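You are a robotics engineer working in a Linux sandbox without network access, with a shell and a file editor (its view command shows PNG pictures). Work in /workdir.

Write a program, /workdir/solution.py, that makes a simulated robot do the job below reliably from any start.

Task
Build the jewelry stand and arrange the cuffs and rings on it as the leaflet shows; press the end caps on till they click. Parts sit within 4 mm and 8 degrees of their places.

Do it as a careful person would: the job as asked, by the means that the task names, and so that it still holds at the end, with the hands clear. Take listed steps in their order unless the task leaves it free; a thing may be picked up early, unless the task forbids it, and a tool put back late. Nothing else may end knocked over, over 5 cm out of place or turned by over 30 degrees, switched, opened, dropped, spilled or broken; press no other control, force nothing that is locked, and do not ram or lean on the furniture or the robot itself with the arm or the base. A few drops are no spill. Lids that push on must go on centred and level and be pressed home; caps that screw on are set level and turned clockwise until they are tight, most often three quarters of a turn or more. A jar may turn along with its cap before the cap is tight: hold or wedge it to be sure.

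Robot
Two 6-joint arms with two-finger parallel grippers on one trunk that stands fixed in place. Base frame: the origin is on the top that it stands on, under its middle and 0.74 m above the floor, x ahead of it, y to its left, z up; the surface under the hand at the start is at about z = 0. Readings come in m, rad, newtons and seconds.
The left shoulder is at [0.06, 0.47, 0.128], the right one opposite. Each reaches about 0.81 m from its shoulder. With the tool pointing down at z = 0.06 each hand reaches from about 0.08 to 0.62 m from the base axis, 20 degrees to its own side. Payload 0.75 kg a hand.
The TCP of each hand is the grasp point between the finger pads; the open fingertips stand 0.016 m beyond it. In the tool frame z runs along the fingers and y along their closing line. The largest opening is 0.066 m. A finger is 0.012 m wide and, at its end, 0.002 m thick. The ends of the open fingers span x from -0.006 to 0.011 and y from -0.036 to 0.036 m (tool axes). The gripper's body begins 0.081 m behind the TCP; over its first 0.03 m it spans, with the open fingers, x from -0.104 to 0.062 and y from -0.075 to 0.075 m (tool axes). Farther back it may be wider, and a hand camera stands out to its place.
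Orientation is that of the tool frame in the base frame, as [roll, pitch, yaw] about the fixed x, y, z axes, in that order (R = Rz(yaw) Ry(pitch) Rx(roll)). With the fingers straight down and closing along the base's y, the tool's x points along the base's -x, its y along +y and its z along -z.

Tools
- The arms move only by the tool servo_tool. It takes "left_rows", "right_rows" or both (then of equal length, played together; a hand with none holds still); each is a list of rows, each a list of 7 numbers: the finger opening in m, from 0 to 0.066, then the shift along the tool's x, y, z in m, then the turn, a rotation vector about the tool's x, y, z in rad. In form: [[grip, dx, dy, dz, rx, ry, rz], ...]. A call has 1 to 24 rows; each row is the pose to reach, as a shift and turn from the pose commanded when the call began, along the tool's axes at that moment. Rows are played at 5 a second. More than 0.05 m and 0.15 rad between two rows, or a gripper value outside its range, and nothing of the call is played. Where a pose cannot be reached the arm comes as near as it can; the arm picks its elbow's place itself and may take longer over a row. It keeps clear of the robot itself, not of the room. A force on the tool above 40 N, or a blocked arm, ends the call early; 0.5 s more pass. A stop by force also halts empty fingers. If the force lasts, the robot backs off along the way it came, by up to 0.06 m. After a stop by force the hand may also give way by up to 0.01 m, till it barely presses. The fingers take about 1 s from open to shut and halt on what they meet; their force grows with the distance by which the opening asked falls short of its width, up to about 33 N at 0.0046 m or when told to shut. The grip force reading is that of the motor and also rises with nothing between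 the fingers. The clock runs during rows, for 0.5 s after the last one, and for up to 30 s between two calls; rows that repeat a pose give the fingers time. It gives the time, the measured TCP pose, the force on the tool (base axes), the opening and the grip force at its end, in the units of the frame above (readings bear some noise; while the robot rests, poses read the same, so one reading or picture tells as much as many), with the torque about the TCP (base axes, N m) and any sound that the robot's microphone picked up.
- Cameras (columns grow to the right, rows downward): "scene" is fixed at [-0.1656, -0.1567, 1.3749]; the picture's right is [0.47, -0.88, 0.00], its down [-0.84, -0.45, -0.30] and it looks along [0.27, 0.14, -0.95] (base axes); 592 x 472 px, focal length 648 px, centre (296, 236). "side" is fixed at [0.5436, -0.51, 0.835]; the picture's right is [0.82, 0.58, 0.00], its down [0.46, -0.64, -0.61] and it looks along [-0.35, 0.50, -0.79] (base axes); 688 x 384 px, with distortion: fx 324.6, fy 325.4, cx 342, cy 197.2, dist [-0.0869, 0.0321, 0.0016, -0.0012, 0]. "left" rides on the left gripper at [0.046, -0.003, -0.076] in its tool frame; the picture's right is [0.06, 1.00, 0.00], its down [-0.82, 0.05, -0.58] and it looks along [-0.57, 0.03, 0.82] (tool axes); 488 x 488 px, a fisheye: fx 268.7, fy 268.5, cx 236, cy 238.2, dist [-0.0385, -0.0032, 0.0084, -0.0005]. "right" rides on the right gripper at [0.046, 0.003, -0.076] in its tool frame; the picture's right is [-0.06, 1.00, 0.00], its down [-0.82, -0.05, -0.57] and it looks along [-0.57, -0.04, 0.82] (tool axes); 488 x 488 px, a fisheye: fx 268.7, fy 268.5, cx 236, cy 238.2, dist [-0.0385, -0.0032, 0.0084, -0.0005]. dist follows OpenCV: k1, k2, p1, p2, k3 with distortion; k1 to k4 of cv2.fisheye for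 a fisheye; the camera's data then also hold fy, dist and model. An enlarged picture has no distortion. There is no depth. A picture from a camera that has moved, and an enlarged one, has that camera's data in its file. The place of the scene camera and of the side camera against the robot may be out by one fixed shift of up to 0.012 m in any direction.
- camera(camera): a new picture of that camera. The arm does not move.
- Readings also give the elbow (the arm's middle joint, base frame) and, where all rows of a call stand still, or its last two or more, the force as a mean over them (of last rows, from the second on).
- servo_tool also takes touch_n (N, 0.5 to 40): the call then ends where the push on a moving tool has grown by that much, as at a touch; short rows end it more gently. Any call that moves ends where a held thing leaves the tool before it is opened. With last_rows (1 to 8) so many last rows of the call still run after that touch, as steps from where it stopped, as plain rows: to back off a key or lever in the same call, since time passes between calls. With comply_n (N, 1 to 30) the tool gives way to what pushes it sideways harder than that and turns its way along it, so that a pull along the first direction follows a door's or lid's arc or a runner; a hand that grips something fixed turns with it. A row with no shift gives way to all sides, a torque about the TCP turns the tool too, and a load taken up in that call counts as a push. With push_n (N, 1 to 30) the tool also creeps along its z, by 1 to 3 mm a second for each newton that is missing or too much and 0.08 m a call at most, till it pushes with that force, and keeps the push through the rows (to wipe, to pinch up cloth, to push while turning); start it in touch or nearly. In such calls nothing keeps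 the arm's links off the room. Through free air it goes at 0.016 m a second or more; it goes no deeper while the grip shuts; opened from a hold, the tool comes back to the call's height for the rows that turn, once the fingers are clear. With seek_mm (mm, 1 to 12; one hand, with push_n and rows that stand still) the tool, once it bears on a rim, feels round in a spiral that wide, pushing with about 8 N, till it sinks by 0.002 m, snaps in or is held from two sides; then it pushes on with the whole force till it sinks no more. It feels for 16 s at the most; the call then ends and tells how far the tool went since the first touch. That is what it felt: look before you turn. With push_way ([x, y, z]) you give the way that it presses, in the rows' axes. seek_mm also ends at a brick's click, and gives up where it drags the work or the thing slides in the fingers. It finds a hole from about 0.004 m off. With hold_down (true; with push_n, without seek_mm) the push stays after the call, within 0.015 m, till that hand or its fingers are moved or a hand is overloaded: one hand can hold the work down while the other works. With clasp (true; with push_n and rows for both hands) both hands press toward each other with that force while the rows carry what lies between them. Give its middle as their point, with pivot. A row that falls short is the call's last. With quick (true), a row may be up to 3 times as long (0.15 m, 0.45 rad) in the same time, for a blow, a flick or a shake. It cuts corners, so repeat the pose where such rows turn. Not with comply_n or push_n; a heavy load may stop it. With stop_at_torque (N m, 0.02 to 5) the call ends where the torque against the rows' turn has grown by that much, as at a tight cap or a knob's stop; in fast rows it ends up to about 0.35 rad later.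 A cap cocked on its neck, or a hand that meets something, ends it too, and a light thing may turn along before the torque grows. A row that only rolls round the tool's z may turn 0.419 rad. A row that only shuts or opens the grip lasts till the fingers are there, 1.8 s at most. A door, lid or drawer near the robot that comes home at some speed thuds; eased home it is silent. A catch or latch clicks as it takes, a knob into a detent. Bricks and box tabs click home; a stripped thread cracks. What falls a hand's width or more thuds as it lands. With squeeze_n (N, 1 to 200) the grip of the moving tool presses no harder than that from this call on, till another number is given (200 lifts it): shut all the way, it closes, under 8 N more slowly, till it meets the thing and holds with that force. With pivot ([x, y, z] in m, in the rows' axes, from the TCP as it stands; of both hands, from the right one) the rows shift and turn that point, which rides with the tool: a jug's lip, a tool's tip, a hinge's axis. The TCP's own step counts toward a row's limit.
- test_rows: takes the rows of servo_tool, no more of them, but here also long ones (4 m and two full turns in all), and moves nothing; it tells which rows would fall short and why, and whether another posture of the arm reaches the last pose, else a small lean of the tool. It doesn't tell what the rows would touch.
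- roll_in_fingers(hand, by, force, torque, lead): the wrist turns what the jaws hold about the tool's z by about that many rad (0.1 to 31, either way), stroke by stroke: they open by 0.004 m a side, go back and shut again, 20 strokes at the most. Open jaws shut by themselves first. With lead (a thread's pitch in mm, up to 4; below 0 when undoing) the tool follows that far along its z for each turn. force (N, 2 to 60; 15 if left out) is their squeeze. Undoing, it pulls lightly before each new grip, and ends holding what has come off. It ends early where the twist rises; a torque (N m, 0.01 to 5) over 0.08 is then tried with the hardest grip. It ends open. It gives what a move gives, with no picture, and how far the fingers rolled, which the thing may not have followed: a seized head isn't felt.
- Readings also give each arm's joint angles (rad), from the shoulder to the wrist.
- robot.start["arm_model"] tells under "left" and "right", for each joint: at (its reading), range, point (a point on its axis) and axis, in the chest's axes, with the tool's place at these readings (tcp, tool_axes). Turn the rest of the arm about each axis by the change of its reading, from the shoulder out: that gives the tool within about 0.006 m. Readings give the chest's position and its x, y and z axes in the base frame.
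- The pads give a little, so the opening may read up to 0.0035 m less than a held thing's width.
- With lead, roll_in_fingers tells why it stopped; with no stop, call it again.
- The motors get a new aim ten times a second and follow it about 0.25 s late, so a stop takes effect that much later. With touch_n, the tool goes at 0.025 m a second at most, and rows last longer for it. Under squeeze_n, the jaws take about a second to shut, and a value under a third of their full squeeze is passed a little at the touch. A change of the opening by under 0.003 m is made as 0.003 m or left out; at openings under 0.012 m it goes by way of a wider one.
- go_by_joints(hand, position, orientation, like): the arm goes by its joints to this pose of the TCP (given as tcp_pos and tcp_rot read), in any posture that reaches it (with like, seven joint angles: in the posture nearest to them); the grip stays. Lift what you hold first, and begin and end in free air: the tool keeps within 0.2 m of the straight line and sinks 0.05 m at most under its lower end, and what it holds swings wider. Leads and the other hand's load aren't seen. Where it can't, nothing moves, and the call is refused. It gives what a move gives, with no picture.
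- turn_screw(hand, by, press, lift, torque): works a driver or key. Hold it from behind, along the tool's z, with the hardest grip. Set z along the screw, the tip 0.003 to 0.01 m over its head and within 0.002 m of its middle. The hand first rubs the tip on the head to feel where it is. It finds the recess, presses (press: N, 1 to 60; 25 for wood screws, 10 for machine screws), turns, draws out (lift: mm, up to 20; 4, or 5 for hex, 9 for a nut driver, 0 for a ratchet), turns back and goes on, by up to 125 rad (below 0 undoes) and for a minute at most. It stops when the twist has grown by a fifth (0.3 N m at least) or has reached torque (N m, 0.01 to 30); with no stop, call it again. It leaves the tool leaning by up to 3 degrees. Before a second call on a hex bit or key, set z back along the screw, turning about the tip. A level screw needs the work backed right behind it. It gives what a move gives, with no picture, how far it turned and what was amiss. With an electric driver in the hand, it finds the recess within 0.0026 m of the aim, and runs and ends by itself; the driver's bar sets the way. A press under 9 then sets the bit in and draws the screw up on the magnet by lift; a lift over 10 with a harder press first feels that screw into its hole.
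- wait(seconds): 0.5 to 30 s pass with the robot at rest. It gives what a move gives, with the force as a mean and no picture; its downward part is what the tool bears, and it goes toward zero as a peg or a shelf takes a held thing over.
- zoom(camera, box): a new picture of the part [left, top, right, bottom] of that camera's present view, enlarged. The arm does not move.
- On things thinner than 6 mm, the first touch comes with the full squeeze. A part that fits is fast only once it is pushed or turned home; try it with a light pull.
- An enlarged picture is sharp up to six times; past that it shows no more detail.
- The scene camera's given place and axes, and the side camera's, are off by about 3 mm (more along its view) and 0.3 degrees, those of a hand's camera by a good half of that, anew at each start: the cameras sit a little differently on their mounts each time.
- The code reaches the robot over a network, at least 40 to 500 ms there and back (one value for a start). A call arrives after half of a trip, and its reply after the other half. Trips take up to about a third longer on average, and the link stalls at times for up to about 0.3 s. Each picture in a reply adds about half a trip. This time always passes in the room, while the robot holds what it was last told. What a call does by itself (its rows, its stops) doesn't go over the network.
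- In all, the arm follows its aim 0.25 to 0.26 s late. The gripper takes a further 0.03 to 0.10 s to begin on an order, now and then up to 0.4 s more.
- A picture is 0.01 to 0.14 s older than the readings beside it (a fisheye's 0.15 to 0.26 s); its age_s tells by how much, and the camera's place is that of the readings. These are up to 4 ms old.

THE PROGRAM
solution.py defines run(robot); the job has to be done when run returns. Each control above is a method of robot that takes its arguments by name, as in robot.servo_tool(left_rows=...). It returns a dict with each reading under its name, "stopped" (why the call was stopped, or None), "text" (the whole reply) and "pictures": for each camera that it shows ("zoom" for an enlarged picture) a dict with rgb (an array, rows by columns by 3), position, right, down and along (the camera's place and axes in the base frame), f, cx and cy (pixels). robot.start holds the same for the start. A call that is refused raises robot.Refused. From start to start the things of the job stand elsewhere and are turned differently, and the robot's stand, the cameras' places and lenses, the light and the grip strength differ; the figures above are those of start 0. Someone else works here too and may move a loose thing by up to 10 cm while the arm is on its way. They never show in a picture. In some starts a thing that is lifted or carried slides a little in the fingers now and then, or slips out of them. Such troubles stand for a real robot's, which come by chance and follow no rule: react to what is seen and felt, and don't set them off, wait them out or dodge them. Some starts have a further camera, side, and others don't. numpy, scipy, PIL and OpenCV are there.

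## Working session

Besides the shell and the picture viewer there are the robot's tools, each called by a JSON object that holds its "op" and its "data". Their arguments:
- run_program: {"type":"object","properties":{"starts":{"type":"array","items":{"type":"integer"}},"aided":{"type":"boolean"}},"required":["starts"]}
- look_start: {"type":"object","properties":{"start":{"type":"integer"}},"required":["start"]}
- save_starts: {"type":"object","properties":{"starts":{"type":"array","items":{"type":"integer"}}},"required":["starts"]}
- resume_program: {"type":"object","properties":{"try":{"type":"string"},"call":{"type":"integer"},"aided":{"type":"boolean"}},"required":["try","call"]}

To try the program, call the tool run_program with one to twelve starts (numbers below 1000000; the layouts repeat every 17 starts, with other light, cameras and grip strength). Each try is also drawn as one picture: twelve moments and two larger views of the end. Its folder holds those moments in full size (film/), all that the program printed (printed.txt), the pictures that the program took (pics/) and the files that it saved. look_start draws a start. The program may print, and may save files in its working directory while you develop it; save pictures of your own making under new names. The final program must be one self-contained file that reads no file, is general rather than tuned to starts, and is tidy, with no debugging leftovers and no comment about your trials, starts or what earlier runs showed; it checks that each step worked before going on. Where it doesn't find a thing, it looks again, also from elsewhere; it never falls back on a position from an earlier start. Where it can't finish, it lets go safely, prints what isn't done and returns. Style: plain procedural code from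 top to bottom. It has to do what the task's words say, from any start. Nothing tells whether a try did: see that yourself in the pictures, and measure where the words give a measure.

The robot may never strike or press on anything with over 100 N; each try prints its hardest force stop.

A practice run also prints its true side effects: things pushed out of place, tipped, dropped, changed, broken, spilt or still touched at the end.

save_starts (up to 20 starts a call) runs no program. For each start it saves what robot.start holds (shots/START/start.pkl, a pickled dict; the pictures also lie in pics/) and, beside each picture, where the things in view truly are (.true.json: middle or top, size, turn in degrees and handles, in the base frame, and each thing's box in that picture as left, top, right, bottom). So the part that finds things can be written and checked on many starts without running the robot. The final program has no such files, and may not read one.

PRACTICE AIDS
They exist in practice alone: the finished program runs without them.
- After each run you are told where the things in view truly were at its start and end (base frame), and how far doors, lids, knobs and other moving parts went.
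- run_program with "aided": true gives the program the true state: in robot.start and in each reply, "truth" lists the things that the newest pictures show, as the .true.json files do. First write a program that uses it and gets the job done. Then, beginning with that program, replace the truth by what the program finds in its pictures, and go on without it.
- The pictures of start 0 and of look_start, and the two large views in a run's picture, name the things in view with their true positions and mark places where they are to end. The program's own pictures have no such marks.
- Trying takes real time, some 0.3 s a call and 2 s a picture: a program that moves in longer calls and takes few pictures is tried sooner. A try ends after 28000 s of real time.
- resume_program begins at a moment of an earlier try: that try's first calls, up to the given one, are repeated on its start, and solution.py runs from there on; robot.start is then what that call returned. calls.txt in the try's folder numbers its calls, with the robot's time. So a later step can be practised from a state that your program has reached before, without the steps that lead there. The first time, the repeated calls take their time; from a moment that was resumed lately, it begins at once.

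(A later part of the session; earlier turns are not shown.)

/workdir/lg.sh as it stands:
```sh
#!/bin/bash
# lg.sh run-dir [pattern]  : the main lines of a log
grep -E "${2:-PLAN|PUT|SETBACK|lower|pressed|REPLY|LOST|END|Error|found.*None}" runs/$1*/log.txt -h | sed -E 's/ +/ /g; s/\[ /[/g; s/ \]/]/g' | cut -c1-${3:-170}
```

{"op": "run_program", "data": {"starts": [0,4,6], "aided": true}}

```text
start 0: the program ran to its end; ended at 1708 s after 977 calls; force stops 0; side effects: none; picture: runs/015_start0/film.png
truly, at the start (base frame, m): walnut upright middle [0.299, 0.368, 0.064], turned 59.0 degrees; walnut upright middle [0.433, 0.373, 0.064], turned 38.0 degrees; velvet bar middle [0.36, 0.305, 0.025], turned -90.0 degrees; gold cuff middle [0.356, -0.174, 0.033], turned -170.0 degrees; silver cuff middle [0.269, 0.055, 0.033], turned -164.0 degrees; black cuff middle [0.315, -0.197, 0.033], turned 0.0 degrees; teal cuff middle [0.17, -0.197, 0.028], turned 108.0 degrees; ring cone middle [0.45, -0.12, 0.047], turned -90.0 degrees; ring cone middle [0.45, -0.175, 0.047], turned -90.0 degrees; gold ring middle [0.335, -0.289, 0.014], turned -168.0 degrees; red ring middle [0.446, -0.309, 0.014], turned -136.0 degrees; silver ring middle [0.152, 0.01, 0.005], turned 13.0 degrees; green ring middle [0.173, -0.25, 0.005], turned -41.0 degrees; pink earring dish middle [0.251, 0.257, 0.022], turned -106.0 degrees; brass end cap middle [0.163, 0.239, 0.012], turned 133.0 degrees; brass end cap middle [0.216, 0.347, 0.016], turned 165.0 degrees
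truly, at the end (base frame, m): walnut upright middle [0.411, -0.027, 0.071], turned 90.0 degrees; walnut upright middle [0.411, 0.145, 0.071], turned -90.0 degrees; velvet bar middle [0.411, 0.058, 0.098], turned 90.0 degrees; gold cuff middle [0.411, 0.112, 0.092], turned -90.0 degrees; silver cuff middle [0.411, 0.076, 0.092], turned 90.0 degrees; black cuff middle [0.411, 0.042, 0.092], turned -90.0 degrees; teal cuff middle [0.411, 0.005, 0.093], turned -90.0 degrees; ring cone middle [0.333, -0.017, 0.05], turned -103.0 degrees; ring cone middle [0.334, 0.036, 0.049], turned 180.0 degrees; gold ring middle [0.333, 0.035, 0.034], turned 8.0 degrees; red ring middle [0.334, 0.037, 0.043], turned 88.0 degrees; silver ring middle [0.333, -0.018, 0.034], turned 134.0 degrees; green ring middle [0.333, -0.018, 0.043], turned -85.0 degrees; pink earring dish middle [0.34, 0.119, 0.029], turned 30.0 degrees; brass end cap middle [0.411, -0.027, 0.124], turned -90.0 degrees; brass end cap middle [0.411, 0.145, 0.124], turned -90.0 degrees
Not done: []

start 4: the program ran to its end; ended at 1485 s after 965 calls; force stops 0; side effects: none; picture: runs/015_start4/film.png
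truly, at the start (base frame, m): walnut upright middle [0.352, 0.314, 0.064], turned -180.0 degrees; walnut upright middle [0.139, 0.313, 0.064], turned 119.0 degrees; velvet bar middle [0.233, 0.357, 0.025], turned 97.0 degrees; gold cuff middle [0.159, -0.194, 0.033], turned 13.0 degrees; silver cuff middle [0.163, -0.091, 0.033], turned -54.0 degrees; black cuff middle [0.383, -0.373, 0.033], turned 117.0 degrees; teal cuff middle [0.11, 0.024, 0.024], turned -22.0 degrees; ring cone middle [0.4, -0.17, 0.047], turned -90.0 degrees; ring cone middle [0.4, -0.225, 0.047], turned -90.0 degrees; gold ring middle [0.35, -0.165, 0.014], turned -117.0 degrees; red ring middle [0.121, -0.278, 0.005], turned 72.0 degrees; silver ring middle [0.2, -0.375, 0.014], turned 150.0 degrees; green ring middle [0.399, -0.278, 0.014], turned 88.0 degrees; pink earring dish middle [0.173, 0.112, 0.022], turned 119.0 degrees; brass end cap middle [0.095, -0.049, 0.007], turned 58.0 degrees; brass end cap middle [0.162, 0.229, 0.016], turned 143.0 degrees
truly, at the end (base frame, m): walnut upright middle [0.36, 0.096, 0.071], turned 90.0 degrees; walnut upright middle [0.361, -0.076, 0.071], turned -90.0 degrees; velvet bar middle [0.361, 0.01, 0.098], turned -90.0 degrees; gold cuff middle [0.362, 0.063, 0.093], turned -90.0 degrees; silver cuff middle [0.362, 0.026, 0.093], turned -90.0 degrees; black cuff middle [0.362, -0.007, 0.093], turned 90.0 degrees; teal cuff middle [0.361, -0.044, 0.093], turned -90.0 degrees; ring cone middle [0.284, -0.068, 0.049], turned -105.0 degrees; ring cone middle [0.283, -0.015, 0.049], turned -136.0 degrees; gold ring middle [0.284, -0.014, 0.034], turned -72.0 degrees; red ring middle [0.284, -0.014, 0.043], turned 72.0 degrees; silver ring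 middle [0.284, -0.069, 0.034], turned 0.0 degrees; green ring middle [0.284, -0.068, 0.043], turned 28.0 degrees; pink earring dish middle [0.29, 0.069, 0.029], turned 14.0 degrees; brass end cap middle [0.36, 0.096, 0.123], turned 90.0 degrees; brass end cap middle [0.361, -0.076, 0.124], turned -89.0 degrees
Setback: the gold cap isn't where it was
Not done: []

start 6: the program ran to its end; ended at 1449 s after 882 calls; force stops 0; side effects: none; picture: runs/015_start6/film.png
truly, at the start (base frame, m): walnut upright middle [0.427, 0.283, 0.064], turned -153.0 degrees; walnut upright middle [0.327, 0.177, 0.064], turned -33.0 degrees; velvet bar middle [0.249, 0.298, 0.025], turned -175.0 degrees; gold cuff middle [0.149, -0.094, 0.024], turned -1.0 degrees; silver cuff middle [0.235, -0.365, 0.033], turned -17.0 degrees; black cuff middle [0.166, -0.328, 0.024], turned -174.0 degrees; teal cuff middle [0.165, -0.197, 0.024], turned -176.0 degrees; ring cone middle [0.45, -0.22, 0.047], turned -90.0 degrees; ring cone middle [0.45, -0.275, 0.047], turned -90.0 degrees; gold ring middle [0.213, 0.033, 0.014], turned 100.0 degrees; red ring middle [0.365, -0.304, 0.014], turned 108.0 degrees; silver ring middle [0.33, -0.405, 0.014], turned -25.0 degrees; green ring middle [0.347, -0.212, 0.014], turned -59.0 degrees; pink earring dish middle [0.191, 0.126, 0.022], turned 96.0 degrees; brass end cap middle [0.27, 0.122, 0.016], turned 104.0 degrees; brass end cap middle [0.195, 0.19, 0.016], turned 116.0 degrees
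truly, at the end (base frame, m): walnut upright middle [0.411, 0.046, 0.071], turned 90.0 degrees; walnut upright middle [0.41, -0.126, 0.071], turned -89.0 degrees; velvet bar middle [0.411, -0.039, 0.098], turned -90.0 degrees; gold cuff middle [0.411, 0.016, 0.093], turned -90.0 degrees; silver cuff middle [0.411, -0.02, 0.093], turned -90.0 degrees; black cuff middle [0.412, -0.056, 0.093], turned 90.0 degrees; teal cuff middle [0.411, -0.093, 0.093], turned 90.0 degrees; ring cone middle [0.333, -0.119, 0.049], turned -104.0 degrees; ring cone middle [0.333, -0.064, 0.049], turned -160.0 degrees; gold ring middle [0.334, -0.063, 0.034], turned -35.0 degrees; red ring middle [0.333, -0.063, 0.043], turned 168.0 degrees; silver ring middle [0.333, -0.118, 0.034], turned 171.0 degrees; green ring middle [0.334, -0.118, 0.043], turned 151.0 degrees; pink earring dish middle [0.34, 0.019, 0.029], turned 29.0 degrees; brass end cap middle [0.41, -0.126, 0.124], turned 92.0 degrees; brass end cap middle [0.411, 0.046, 0.124], turned -90.0 degrees
Not done: ['pink dish']
```

View /workdir/runs/015_start0/film.png

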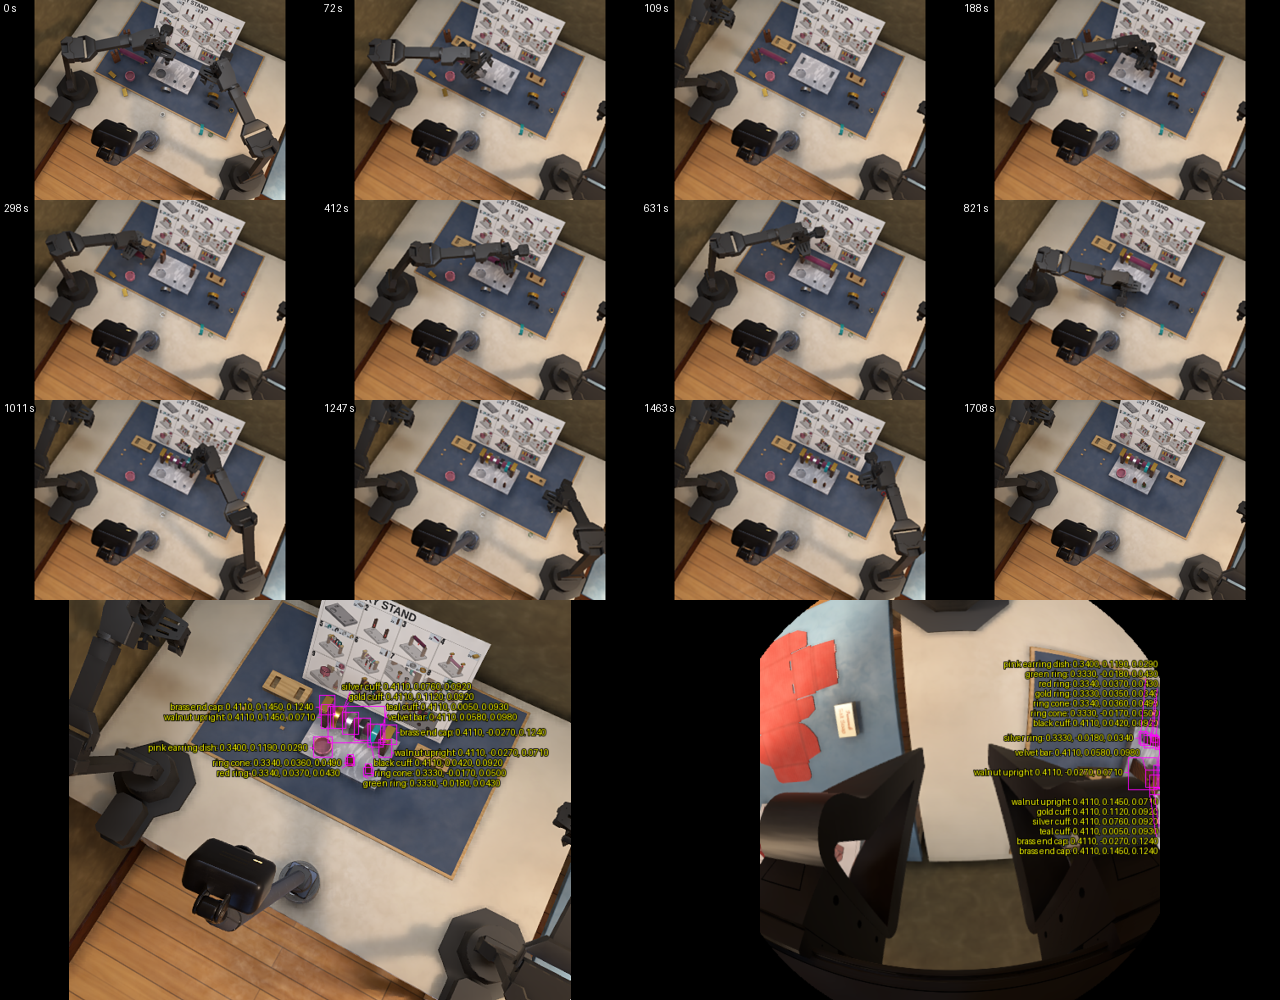

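```bash
cd /workdir; cat > st.py <<'E'
import sys,re,glob
for a in sys.argv[1:]:
  for d in sorted(glob.glob('/workdir/runs/%s*'%a)):
    out=[]; cur=None
    for l in open(d+'/log.txt'):
        w=l.split()
        if len(w)<2: continue
        if w[1]=='PLAN': cur=[w[4][:3]+w[5][0].upper()+('*' if 'VIA' in l else '')+'@'+w[2]+':']; out.append(cur)
        elif w[1]=='lower' and cur is not None: cur.append('%.0f'%float(w[3]))
        elif w[1]=='pressed': cur.append('P'+w[2][0])
        elif w[1]=='PUT' and 'loose' in l and '*' not in cur[0]: cur.append('LOOSE')
        elif w[1] in('SETBACK','CRASH'): out.append(['\n   '+' '.join(w[1:])[:130]+'\n  '])
        elif w[1]=='REPLY' and "['heard: snap']" not in l: out.append(['\n   '+' '.join(w[1:])[:150]+'\n  '])
        elif 'LOST' in l: out.append(['LOST@'+w[2]])
        elif w[1]=='search' and w[0]!='4': out.append(['s'+w[2]])
        elif w[1]=='found' and 'None' in l and (not out or 'none' not in out[-1][0]): out.append(['none:'+w[2]+w[3]])
        elif w[1]=='END': out.append([' '.join(w)])
    print(d.split('/')[-1],' '.join(c[0]+','.join(c[1:]) for c in out))
E
python3 st.py 015; ./lg.sh 015_start0 "press|heard" | head -30;  ./lg.sh 015_start6 "found" | tail -3
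```

```text
015_start0 uprL@71:-0 uprL@107:-1 barL@140:-1 capL@175:-0,5,PF,5,PF,4,PF capL@284:0,2,PF,1,PF,1,PF cufR*@395:1 cufL@429:1 cufL@467:1 cufR@511:1 cufR@552:1 conR@593:14,12,16,15,2 conR@665:13,1 rinR@709:1,LOOSE rinL@747:-1 rinR@784:2 LOST@794 rinR@828:0 rinR@872:2 disL@917:7,-3 s977 1699 END calls 977 cpu 108 real 1878
015_start4 uprL@64:12,12,12,-0 uprL@148:-1 barL@183:0 capR@226: 
   SETBACK 232 the gold cap isn't where it was
   capL@237:9,8,7,-0,5,PF,5,PF,5,PF s412 capL@412:0,2,PT cufR@481:2 cufL@517:2,LOOSE cufL@562:1 cufR@602:1 cufR@650:1 conR@692:2 conR@730:2 rinR@764:-0 rinR@799:1 rinR@835:0 LOST@839 LOST@843 rinR@869:-0 disL@910:-2 s965 1482 END calls 965 cpu 98 real 1585
015_start6 uprR@65:1 uprL@97:11,11,-0 barL@149:0 capR@192:0,2,PF,1,PF,1,PF capL@305:-1,4,PF,4,PF,4,PF cufR@416:1 cufR@452:1 cufR@492:1 cufR@526:1 conR@560:1 conR@590:2 rinR@621:-1 rinR@653:10,0 LOST@657 LOST@660 rinR@702:-1 rinR@736:-1 disL@774:-4,LOOSE LOST@780 LOST@783 disL@808:-5,LOOSE disL@837:-4,LOOSE s882 1446 END calls 882 cpu 97 real 1621
414 press [-0.3 0.5 0.1] [0.1 -1.9 2.8 0.1 0.1 0.1] [1. -1. 7.]
416 press [-1. 2.6 -0.1] [0. -1.1 -1.4 3.7 16.3 0.8] [-1.3 1.8 7.4]
417 press [-1.1 1.9 0.2] [0.9 -3.7 3.5 -1.6 8.3 1.1] [1.2 -1.1 8.3]
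418 press [-0.3 1.9 -0.3] [0.4 -2.6 3.7 3.6 5.6 -0.5] [0.1 0. 12.7]
419 press [-0.4 1.5 -0.4] [0.6 -4.3 8. 1.1 -0.7 0.2] [0.5 -0.5 14.9]
420 press [-0.5 2.8 -0.3] [2.5 -3.6 4.6 -1.3 9.1 0.7] [-0.3 0.9 17.1]
422 press [-0.2 3. -0.5] [2.2 -3.6 4.9 1.8 8.7 -2.6] [0.7 1.2 20.]
423 press [-0.1 2.9 -0.4] [2.2 -2.9 3.4 1.7 9.5 -2.5] [0.5 1.7 20.2]
424 press [-0.1 1.8 -0.3] [2.3 -2.4 3.5 -2.1 4.3 -3.3] [-0.1 0.7 23.4]
426 press [-0.3 2.1 -0.2] [1.4 -3.1 4.1 1.1 6. -1.5] [-1.4 6. 26.4]
427 press [-0.1 1.6 -0.3] [1.3 -2. 3.1 0.2 3.9 0.5] [-1.7 3.9 30.5]
428 press [-0.1 2.1 -0.3] [1.1 -4.1 6.8 2.5 2.1 -0.6] [-0.3 2.9 33.4]
433 press [-1.5 0.8 16.1] [-0.3 0.7 -57. -3.8 63.8 -0.7] [0.8 -0.8 0.4]
433 pressed False
449 press [-0.9 0.9 0.2] [-0.5 -2.5 2.5 0.5 4. -0.4] [0.2 0.4 7.1]
450 press [-0.8 1.3 0.] [0. -2.9 3.6 0.3 4.2 0.2] [1.2 -1.9 9.8]
452 press [-0.6 2.9 -0.] [0.4 -4. 4.2 5.2 10.4 1.2] [-0.3 1.8 12.2]
453 press [-0.6 2.5 -0.1] [0.2 -4.1 5. 4.9 7.8 -1.] [0.6 0.3 13.9]
454 press [-0.6 3.1 -0.1] [3.4 -6. 8.3 -4.1 7. 0.5] [-1.4 2.3 15.3]
455 press [-0.4 3. -0.1] [3.9 -6.4 9.4 -5.5 4.4 1.3] [-1.1 2.7 17.6]
457 press [-0.2 3.2 -0.1] [2.6 -7.1 10.9 1.1 3.2 -1.4] [-1.7 3.2 19.9]
458 press [-0.4 3.6 -0.1] [2.7 -5.7 7.2 0.9 9.5 0.2] [-2.6 3.8 21.]
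459 press [-0.3 3.7 -0.1] [1.6 -7. 9.9 5.1 6.8 -1.6] [-3.6 5.7 23.9]
460 press [-0.4 3.3 -0.1] [2.2 -6.4 9. 1.7 6.3 0.1] [-2. 4.6 25.4]
462 press [-0.1 2.6 -0.1] [1.7 -4.7 6.8 2.4 4.7 0.2] [-1.7 3.8 28.7]
463 press [-0.6 2.6 -0.1] [1.4 -4.1 5.2 1.2 7.9 -1.4] [-3.5 6.8 31.]
468 press [-1.3 0.7 12.7] [-0.9 7.8 -60. -0.9 66.6 -2.1] [0.4 -0.5 -1.2]
468 pressed False
484 press [-0.2 1. -0.1] [0.3 -2.9 5. 1.5 -0.3 1.6] [1.6 -2.4 7.9]
485 press [-0.4 3.7 -0.6] [1.1 -5.6 8.7 6.5 8.4 0.3] [-1.9 2.6 7.6]
4 found black cuff [-208.9 -288.8 19.][0. 0. 6.] m0.45 err[0.1 -0.8 -1.] tilt 0/0
4 found silver cuff [-139.7 -325.6 28.2][-0. 0. 164.] m0.43 err[0.2 -0.6 -0.8] tilt 0/0
4 found silver ring [-43.1 -369.3 13.6][-0. -0. 0.] m0.41 err[1.9 -4.3 -0.4] tilt 0/0
```

```bash
cd /workdir && ls && wc -l src/* && cat src/a_geometry.py src/b_world.py
```

```text
__pycache__
ba.pkl
ba.py
build.sh
cal0.py
cal1.py
col.py
dev.py
e3.py
ed.py
fg.py
found.pkl
g1.py
g2.py
geo0.py
i1.py
i2.py
i3.py
i4.py
i5.py
kin0.py
lag.py
lf.py
lg.sh
mont.py
ob.py
ob2.py
pics
pv.py
rect.py
runs
sh.pkl
sh.py
shots
solution.py
src
st.py
start0
tp.py
tq.py
ts.py
v
  196 src/a_geometry.py
  143 src/b_world.py
  347 src/c_vision.py
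  202 src/d_arm.py
   46 src/e1.py
   26 src/e2.py
  180 src/e_plan.py
  186 src/f_look.py
  266 src/g_job.py
   33 src/k.py
  134 src/z_debug.py
 1759 total
"""Builds the jewelry stand of the leaflet and arranges the cuffs and rings on it.

Poses are 4 x 4 matrices in the plate's frame: the origin lies on the table under the middle of the
base plate, x points to the leaflet, y to the left and z up. Lengths are in metres.
"""
import cv2
import numpy as np
from numpy.linalg import inv, norm
from scipy.spatial.distance import cdist
from scipy.spatial.transform import Rotation

MM = 0.001
DEG = np.pi / 180
X, Y, Z = np.eye(3)
DOWN = np.diag([-1.0, 1.0, -1.0])
RANDOM = np.random.default_rng(0)


# ------------------------------------------------------------------------------------------ poses

def rot(axis, angle):
    """Turn about the x, y or z axis (0, 1, 2); takes arrays of angles too."""
    angle = np.asarray(angle, float)
    R = np.zeros(angle.shape + (3, 3))
    i, j = (axis + 1) % 3, (axis + 2) % 3
    R[..., axis, axis] = 1
    R[..., i, i] = R[..., j, j] = np.cos(angle)
    R[..., j, i] = np.sin(angle)
    R[..., i, j] = -np.sin(angle)
    return R


def pose(place=(0, 0, 0), R=np.eye(3)):
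    place, R = np.asarray(place, float), np.asarray(R, float)
    T = np.zeros(np.broadcast_shapes(place.shape[:-1], R.shape[:-2]) + (4, 4))
    T[..., :3, :3], T[..., :3, 3], T[..., 3, 3] = R, place, 1
    return T


def at(x, y, z, yaw=0):
    """Pose from millimetres and degrees."""
    return pose(np.array([x, y, z]) * MM, rot(2, yaw * DEG))


def apply(T, points):
    return points @ np.swapaxes(T[..., :3, :3], -1, -2) + (T[..., None, :3, 3] if T.ndim > 2 else T[:3, 3])


def moved(T, step):
    """T shifted by step[:3] and turned about its own origin by the rotation vector step[3:]."""
    step = np.asarray(step, float)
    return pose(T[..., :3, 3] + step[..., :3], Rotation.from_rotvec(step[..., 3:]).as_matrix() @ T[..., :3, :3])


def step_to(T, goal):
    """The step that moved() needs to get from T to goal."""
    return np.r_[goal[:3, 3] - T[:3, 3], Rotation.from_matrix(goal[:3, :3] @ T[:3, :3].T).as_rotvec()]


def raised(T, height):
    return pose(np.multiply.outer(height, Z)) @ T


def unit(v):
    return v / (norm(v, axis=-1, keepdims=True) + 1e-15)


def dot(a, b):
    return (a * b).sum(-1)


def spread(shift, turn):
    """Covariance of a pose from standard deviations in millimetres and degrees (one or three each)."""
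    return np.diag(np.r_[np.ones(3) * shift * MM, np.ones(3) * turn * DEG] ** 2)


def carried(covariance, offset):
    """The covariance of a rigid body's pose, taken at a point that lies at an offset."""
    lever = np.eye(6)
    lever[:3, 3:] = np.cross(offset, np.eye(3))
    return lever @ covariance @ lever.T


# ----------------------------------------------------------------------------------------- shapes

def loft(rings, closed=False, pitch=2.5):
    """Solid through a series of vertex rings (mm), with points along its edges and on its faces."""
    V = np.array(list(rings) + ([rings[0]] if closed else []), float) * MM
    quads = np.stack([V[:-1], np.roll(V[:-1], -1, 1), np.roll(V[1:], -1, 1), V[1:]], 2).reshape(-1, 4, 3)
    if not closed:
        quads = np.concatenate([quads, V[:1, ::-1], V[-1:]])
    area = np.cross(quads[:, 2] - quads[:, 0], quads[:, 3] - quads[:, 1])
    quads, area = quads[norm(area, axis=1) > 1e-10], area[norm(area, axis=1) > 1e-10]
    if dot(area, quads[:, 0]).sum() < 0:
        quads, area = quads[:, ::-1], -area
    normals = unit(area)
    owners = {}
    for face, corners in enumerate(np.rint(quads * 1e7).astype(int).tolist()):
        for k in range(4):
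            owners[tuple(corners[k - 1]), tuple(corners[k])] = face, k
    edges = []
    for (a, b), (face, k) in owners.items():
        if a < b and (b, a) in owners and normals[face] @ normals[owners[b, a][0]] < 0.9999:
            start, run = quads[face, k - 1], quads[face, k] - quads[face, k - 1]
            count = max(1, round(norm(run) / (pitch * MM)))
            edges += [(start + run * (i + 0.5) / count, run / count, normals[face], normals[owners[b, a][0]])
                      for i in range(count)]
    points, along, left, right = np.swapaxes(edges, 0, 1)
    sides = np.cross(normals[:, None], np.roll(quads, -1, 1) - quads)
    planes = np.concatenate([normals[:, None], sides], 1)
    faces = RANDOM.choice(len(quads), 160, p=norm(area, axis=1) / norm(area, axis=1).sum())
    skin = (RANDOM.dirichlet(np.ones(4), 160)[..., None] * quads[faces]).sum(1)
    return dict(points=points, along=along, left=left, right=right, sharp=dot(left, right) < 0.85,
                planes=planes, offsets=dot(planes, quads[:, [0, 0, 1, 2, 3]]),
                skin=skin, skin_normals=normals[faces], radius=norm(V, axis=2).max())


def lathe(profile, axis=2, start=0, end=360, steps=36):
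    """Solid of revolution from (radius, height) pairs in mm."""
    order = [0, 1, 2] if axis == 2 else [2, 0, 1]
    angles = np.linspace(start, end, steps + 1) * DEG
    rings = [[np.array([r * np.cos(a), r * np.sin(a), h])[order] for r, h in profile] for a in angles]
    return loft(rings[:-1], True) if end - start == 360 else loft(rings)


def stack(levels):
    """Solid from rectangles (half length x, half length y, height) in mm."""
    return loft([[(x, y, z), (-x, y, z), (-x, -y, z), (x, -y, z)] for x, y, z in levels])


def fork(levels):
    """U-shaped solid from (half thickness, outer y, outer z, inner y, inner z) down one prong, in mm."""
    return loft([[(t, s * y, z), (-t, s * y, z), (-t, s * v, w), (t, s * v, w)]
                 for s, prong in ((1, levels), (-1, levels[::-1])) for t, y, z, v, w in prong])


def hidden(shape, T, points, eye):
    """Which points the shape at pose T hides from the eye."""
    rays, origin = (points - eye) @ T[:3, :3], (eye - T[:3, 3]) @ T[:3, :3]
    near = np.flatnonzero(origin @ origin - (unit(rays) @ origin) ** 2 < shape["radius"] ** 2)
    result = np.zeros(len(points), bool)
    if not len(near):
        return result
    heights = shape["planes"] @ origin - shape["offsets"]
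    facing = heights[:, 0] > 0
    rates = shape["planes"][facing] @ rays[near].T
    reach = heights[facing, :1] / np.maximum(-rates[:, 0], 1e-12)
    inside = (heights[facing, 1:, None] + reach[:, None] * rates[:, 1:] >= 0).all(1)
    result[near] = (inside & (reach < 1 - 0.5 * MM / norm(rays[near], axis=1))).any(0)
    return result


def unhidden(points, eye, blockers):
    seen = np.ones(len(points), bool)
    for shape, T in blockers:
        seen &= ~hidden(shape, T, points, eye)
    return seen


def outline(shape, T, eye, blockers=()):
    """The bits of edge that the eye sees: middles, spans and, on the silhouette, the way outward."""
    pick, outward = np.arange(len(shape["points"])), 0 * shape["points"]
    if "planes" in shape:
        rays = (eye - T[:3, 3]) @ T[:3, :3] - shape["points"]
        left, right = dot(rays, shape["left"]) > 0, dot(rays, shape["right"]) > 0
        pick, outward = pick[(left != right) | left & shape["sharp"]], shape["left"] + shape["right"]
        outward[left == right] = 0
        blockers = [(shape, T), *blockers]
    pick = pick[unhidden(apply(T, shape["points"][pick]), eye, blockers)]
    return apply(T, shape["points"][pick]), shape["along"][pick] @ T[:3, :3].T, outward[pick] @ T[:3, :3].T


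def lines(paths, pitch):
    """Edges that lie on no modelled solid, from paths of corners in mm."""
    edges = []
    for path in paths:
        for a, b in zip(np.array(path[:-1], float), np.array(path[1:], float)):
            count = max(1, round(norm(b - a) / pitch))
            edges += [(a + (b - a) * (i + 0.5) / count, (b - a) / count) for i in range(count)]
    points, along = np.swapaxes(edges, 0, 1) * MM
    return dict(points=points, along=along)


def lattice(xs, ys, zs):
    """Points in mm on a grid; each axis is given as (first, last, count)."""
    return np.stack(np.meshgrid(*(np.linspace(*span) for span in (xs, ys, zs))), -1).reshape(-1, 3) * MM


def rectangle(x, y, length, width, z):
    return [(x + i * length / 2, y + j * width / 2, z) for i, j in ((1, 1), (-1, 1), (-1, -1), (1, -1), (1, 1))]


def circle(x, y, diameter, z, steps):
    return [(x + diameter / 2 * np.cos(a), y + diameter / 2 * np.sin(a), z)
            for a in np.linspace(0, 2 * np.pi, steps + 1)]



# -------------------------------------------------------------------------------------- the world

def solid(x, y, z, size, R=np.eye(3)):
    """An obstacle in mm: a box of three half sizes, or a cylinder of radius and half length."""
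    return pose(np.array([x, y, z]) * MM, R), np.array(size) * MM


def ground_block(x, y, length, width, top):
    return solid(x, y, top / 2, (length / 2, width / 2, top / 2))


PLATE_TOP, SOCKET_FLOOR, POCKET_FLOOR, STAND_X = 29, 16, 14, 35
BLOCKS = [(0, 0, 150, 230, PLATE_TOP), (75, 227.5, 60, 125, 27), (75, -207.5, 40, 100, 27)]
GROUND = [ground_block(72.5, 0, 521, 776, 9)] + [ground_block(*block) for block in BLOCKS]
GROUND += [ground_block(x, y, 8, 12, 13) for x in (-30.5, 1.2) for y in (185.2, 305.3)]
LEAFLET = pose(np.array([129, 0, 9]) * MM, rot(1, 29 * DEG)) @ at(10, 0, 170)
SOCKETS, CONE_HOLES, RECESS = [(STAND_X, -86), (STAND_X, 86)], [(-42, -25), (-42, -80)], (-36, 60)
UPRIGHT_STORE, CONE_STORE = [(75, 190), (75, 265)], [(75, -180), (75, -235)]
FIXTURE = lines(
    [rectangle(*block) for block in BLOCKS] + [rectangle(72.5, 0, 509, 764, 9)]
    + [rectangle(x, y, 37.6, 17.6, PLATE_TOP) for x, y in SOCKETS]
    + [rectangle(x, y, 37.6, 17.6, 27) for x, y in UPRIGHT_STORE]
    + [circle(x, y, 16.2, PLATE_TOP, 16) for x, y in CONE_HOLES] + [circle(*RECESS, 52.6, PLATE_TOP, 36)], 5)
SCREENS = [(stack([(length / 2 - 1, width / 2 - 1, 9), (length / 2 - 1, width / 2 - 1, top - 0.2)]), at(x, y, 0))
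           for x, y, length, width, top in BLOCKS] + [(stack([(12, 215, -170), (12, 215, 175)]), LEAFLET)]

WALLS = [solid(465, 0, 300, (100, 900, 600)), solid(0, 735, 300, (900, 100, 600))]

ON_SIDE, ON_FACE, OVER = rot(0, np.pi / 2), rot(1, np.pi / 2), rot(0, np.pi)
HALF_TURN = np.array([np.eye(3), rot(2, np.pi)])
ROUND = rot(2, np.arange(24) * 15 * DEG)

# Each kind of part: its shape, its hull as obstacles, the turns that leave it the same, the ways it can
# lie (the usual one first, each with the range and step of its heading in degrees), the pockets that it
# may stand in, and its holds (closing axis, width, height on the part, how far the tips may reach past).
KINDS = dict(
    upright=dict(shape=fork([(7.9, 17.9, 54.9, 7.2, 54.9), (7.9, 17.9, 52.7, 5, 52.7),
                             (7.9, 17.9, -53.7, 5, 22.9), (7.9, 16.7, -54.9, 5, 22.9)]),
                 hull=[solid(0, 0, 0, (8, 18, 55))], same=HALF_TURN,
                 lies=[(np.eye(3), 180, 10), (ON_FACE, 360, 6), (ON_SIDE, 360, 6), (OVER, 180, 10)],
                 pockets=[at(x, y, POCKET_FLOOR + 55, 90) for x, y in UPRIGHT_STORE],
                 holds=[("y", 36, 30, (8, 2)), ("y", 36, 10, (8, 2)), ("x", 16, 10, (8, 2))]),
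    bar=dict(shape=lathe([(0, -92.7), (3.9, -92.7), (3.9, -76), (16, -76), (16, 76), (3.9, 76), (3.9, 92.7),
                          (0, 92.7)], axis=0),
             hull=[solid(0, 0, 0, (16, 76), ON_FACE), solid(0, 0, 0, (4, 93), ON_FACE)],
             same=np.array([R @ S for R in rot(0, np.arange(24) * 15 * DEG) for S in HALF_TURN]),
             lies=[(np.eye(3), 180, 4)], holds=[("y", 32, 0, (11, 6))]),
    cap=dict(shape=stack([(0, 0, 7), (10.7, 20.7, 7), (10.7, 20.7, -7), (8.4, 18.4, -7), (8.4, 18.4, 2), (0, 0, 2)]),
             hull=[solid(0, 0, 0, (11, 21, 7))], same=HALF_TURN,
             lies=[(np.eye(3), 180, 10), (OVER, 180, 10), (ON_FACE, 360, 12), (ON_SIDE, 360, 15)],
             holds=[("x", 22, 0, (4.5, 3, 1)), ("y", 42, 0, (4.5, 3, 1))]),
    cuff=dict(shape=lathe([(28, -7.8), (28, 7.8), (25.5, 7.8), (25.5, -7.8)], axis=0, start=-43, end=223, steps=38),
              hull=[solid(0, 0, 0, (28, 8), ON_FACE)], same=HALF_TURN,
              lies=[(np.eye(3), 180, 7.5), (ON_FACE, 360, 15), (OVER, 180, 7.5)], holds=[("y", 56, 0, (8, 3))]),
    cone=dict(shape=lathe([(0, -33), (6.5, -33), (7.5, -32), (7.5, 11), (1.9, 33), (0, 33)], steps=24),
              hull=[solid(0, 0, 0, (7.5, 33))], same=ROUND, lies=[(ON_FACE, 360, 10), (np.eye(3), 1, 1)],
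              pockets=[at(x, y, POCKET_FLOOR + 33) for x, y in CONE_STORE], holds=[("y", 15, 0, (8, 2))]),
    ring=dict(shape=lathe([(10.9, -4.5), (10.9, 4.5), (9.1, 4.5), (9.1, -4.5)]),
              hull=[solid(0, 0, 0, (11, 4.5))], same=np.r_[ROUND, ROUND @ OVER],
              lies=[(np.eye(3), 1, 1), (ON_FACE, 180, 15)], holds=[("y", 22, 0, (2.7, 1.2, -0.3))]),
    dish=dict(shape=lathe([(0, -13), (25, -13), (25, 12.3), (22, 12.3), (22, -9.5), (0, -9.5)]),
              hull=[solid(0, 0, 0, (25, 13))], same=ROUND,
              lies=[(np.eye(3), 1, 1), (OVER, 1, 1), (ON_FACE, 360, 15)], holds=[("y", 50, 4, (5, 2, 0))]))

# Each colour: a path in the plane of (red against green, yellow against blue), its width, and the
# range of its brightness against that of the mat.
COLOURS = dict(
    walnut=([(0.27, 0.25), (0.48, 0.6)], 0.07, (0.0, 1.6)),
    velvet=([(0.28, 0.0), (0.8, 0.0)], 0.08, (0.3, 1.6)),
    gold=([(0.0, 0.3), (0.14, 0.62), (0.24, 0.8), (0.4, 1.35)], 0.08, (0.0, 9)),
    teal=([(-0.35, -0.17), (-1.4, -0.7)], 0.12, (0.0, 9)),
    green=([(-0.3, -0.1), (-0.3, 0.1), (-0.85, 0.2)], 0.12, (0.0, 9)),
    red=([(0.5, 0.15), (0.9, 0.45), (1.4, 0.65)], 0.13, (0.0, 9)),
    pink=([(0.14, 0.02), (0.6, 0.13)], 0.06, (0.8, 9)),
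    black=([(-0.02, -0.12), (0.13, 0.16)], 0.06, (0.0, 0.65)),
    silver=([(-0.04, -0.1), (0.15, 0.22)], 0.06, (0.85, 9)))

# The parts, the most striking ones first.
PARTS = ["velvet bar", "pink dish", "teal cuff", "green ring", "red ring", "walnut upright", "walnut upright",
         "walnut cone", "walnut cone", "gold cuff", "gold cap", "gold cap", "gold ring", "black cuff",
         "silver cuff", "silver ring"]

# The leaflet's steps in their order: the part, its place, how far above that (mm) it first meets
# something, and the earlier steps whose parts it goes onto.
STEPS = ([("walnut upright", at(x, y, SOCKET_FLOOR + 55, 90), 13, []) for x, y in SOCKETS]
         + [("velvet bar", at(STAND_X, 0, 98, 90), 44, [0, 1])]
         + [("gold cap", at(x, y, 124, 90), 9, [k]) for k, (x, y) in enumerate(SOCKETS)]
         + [(colour + " cuff", at(STAND_X, y, 88.5, 90), 45, [2])
            for colour, y in (("gold", 54), ("silver", 18), ("black", -18), ("teal", -54))]
         + [("walnut cone", at(x, y, POCKET_FLOOR + 33), 15, []) for x, y in CONE_HOLES]
         + [(colour + " ring", at(*CONE_HOLES[k], PLATE_TOP + z), 55.5 - z, [9 + k])
            for colour, k, z in (("gold", 0, 4.5), ("silver", 1, 4.5), ("red", 0, 13.5), ("green", 1, 13.5))]
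         + [("pink dish", at(*RECESS, 34), 8, [])])


def distance(obstacle, points):
    """Signed distance of points from an obstacle."""
    T, size = obstacle
    d = np.abs((points - T[:3, 3]) @ T[:3, :3])
    if len(size) == 2:
        d = np.stack([np.hypot(d[..., 0], d[..., 1]), d[..., 2]], -1)
    d = d - size
    return norm(np.maximum(d, 0), axis=-1) + np.minimum(d.max(-1), 0)


def hull(part, T=None):
    return [((part["pose"] if T is None else T) @ place, size) for place, size in part["hull"]]


def blockers_of(parts, but=None):
    return SCREENS + [(part["shape"], part["pose"]) for part in parts if part is not but and part["pose"] is not None]


def ground_height(points, inset=MM):
    height = np.zeros(points.shape[:-1])
    for T, size in GROUND:
        height[(np.abs(points[..., :2] - T[:2, 3]) < size[:2] - inset).all(-1)] = 2 * size[2]
    return height


def set_down(shape, T, height):
    """T shifted up or down so that the lowest point of the shape is at this height."""
    return raised(T, height - apply(T, shape["points"])[:, 2].min())


def settled(shape, T, inset):
    """T tilted and lowered as the shape would come to rest on the steps of the ground."""
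    points = shape["points"][::1 + len(shape["points"]) // 800]
    tilts = np.array([(0, 0, 0, a, b, 0) for a in (0, -1, 1, -2, 2) for b in (0, -1, 1, -2, 2)], float)
    for size in (8, 8, 4, 2, 1, 0.5):
        trials = moved(T, tilts * size * DEG)
        places = apply(trials, points)
        lifts = (ground_height(places, inset) - places[..., 2]).max(1)
        T = raised(trials[lifts.argmin()], lifts.min())
    return T


def nearest_alike(part, T, wanted):
    """Of the poses in which the part looks as it does at T, the one that is turned least from wanted."""
    turns = T[:3, :3] @ part["same"]
    return pose(T[:3, 3], turns[dot(turns, wanted[:3, :3]).sum(1).argmax()])
```

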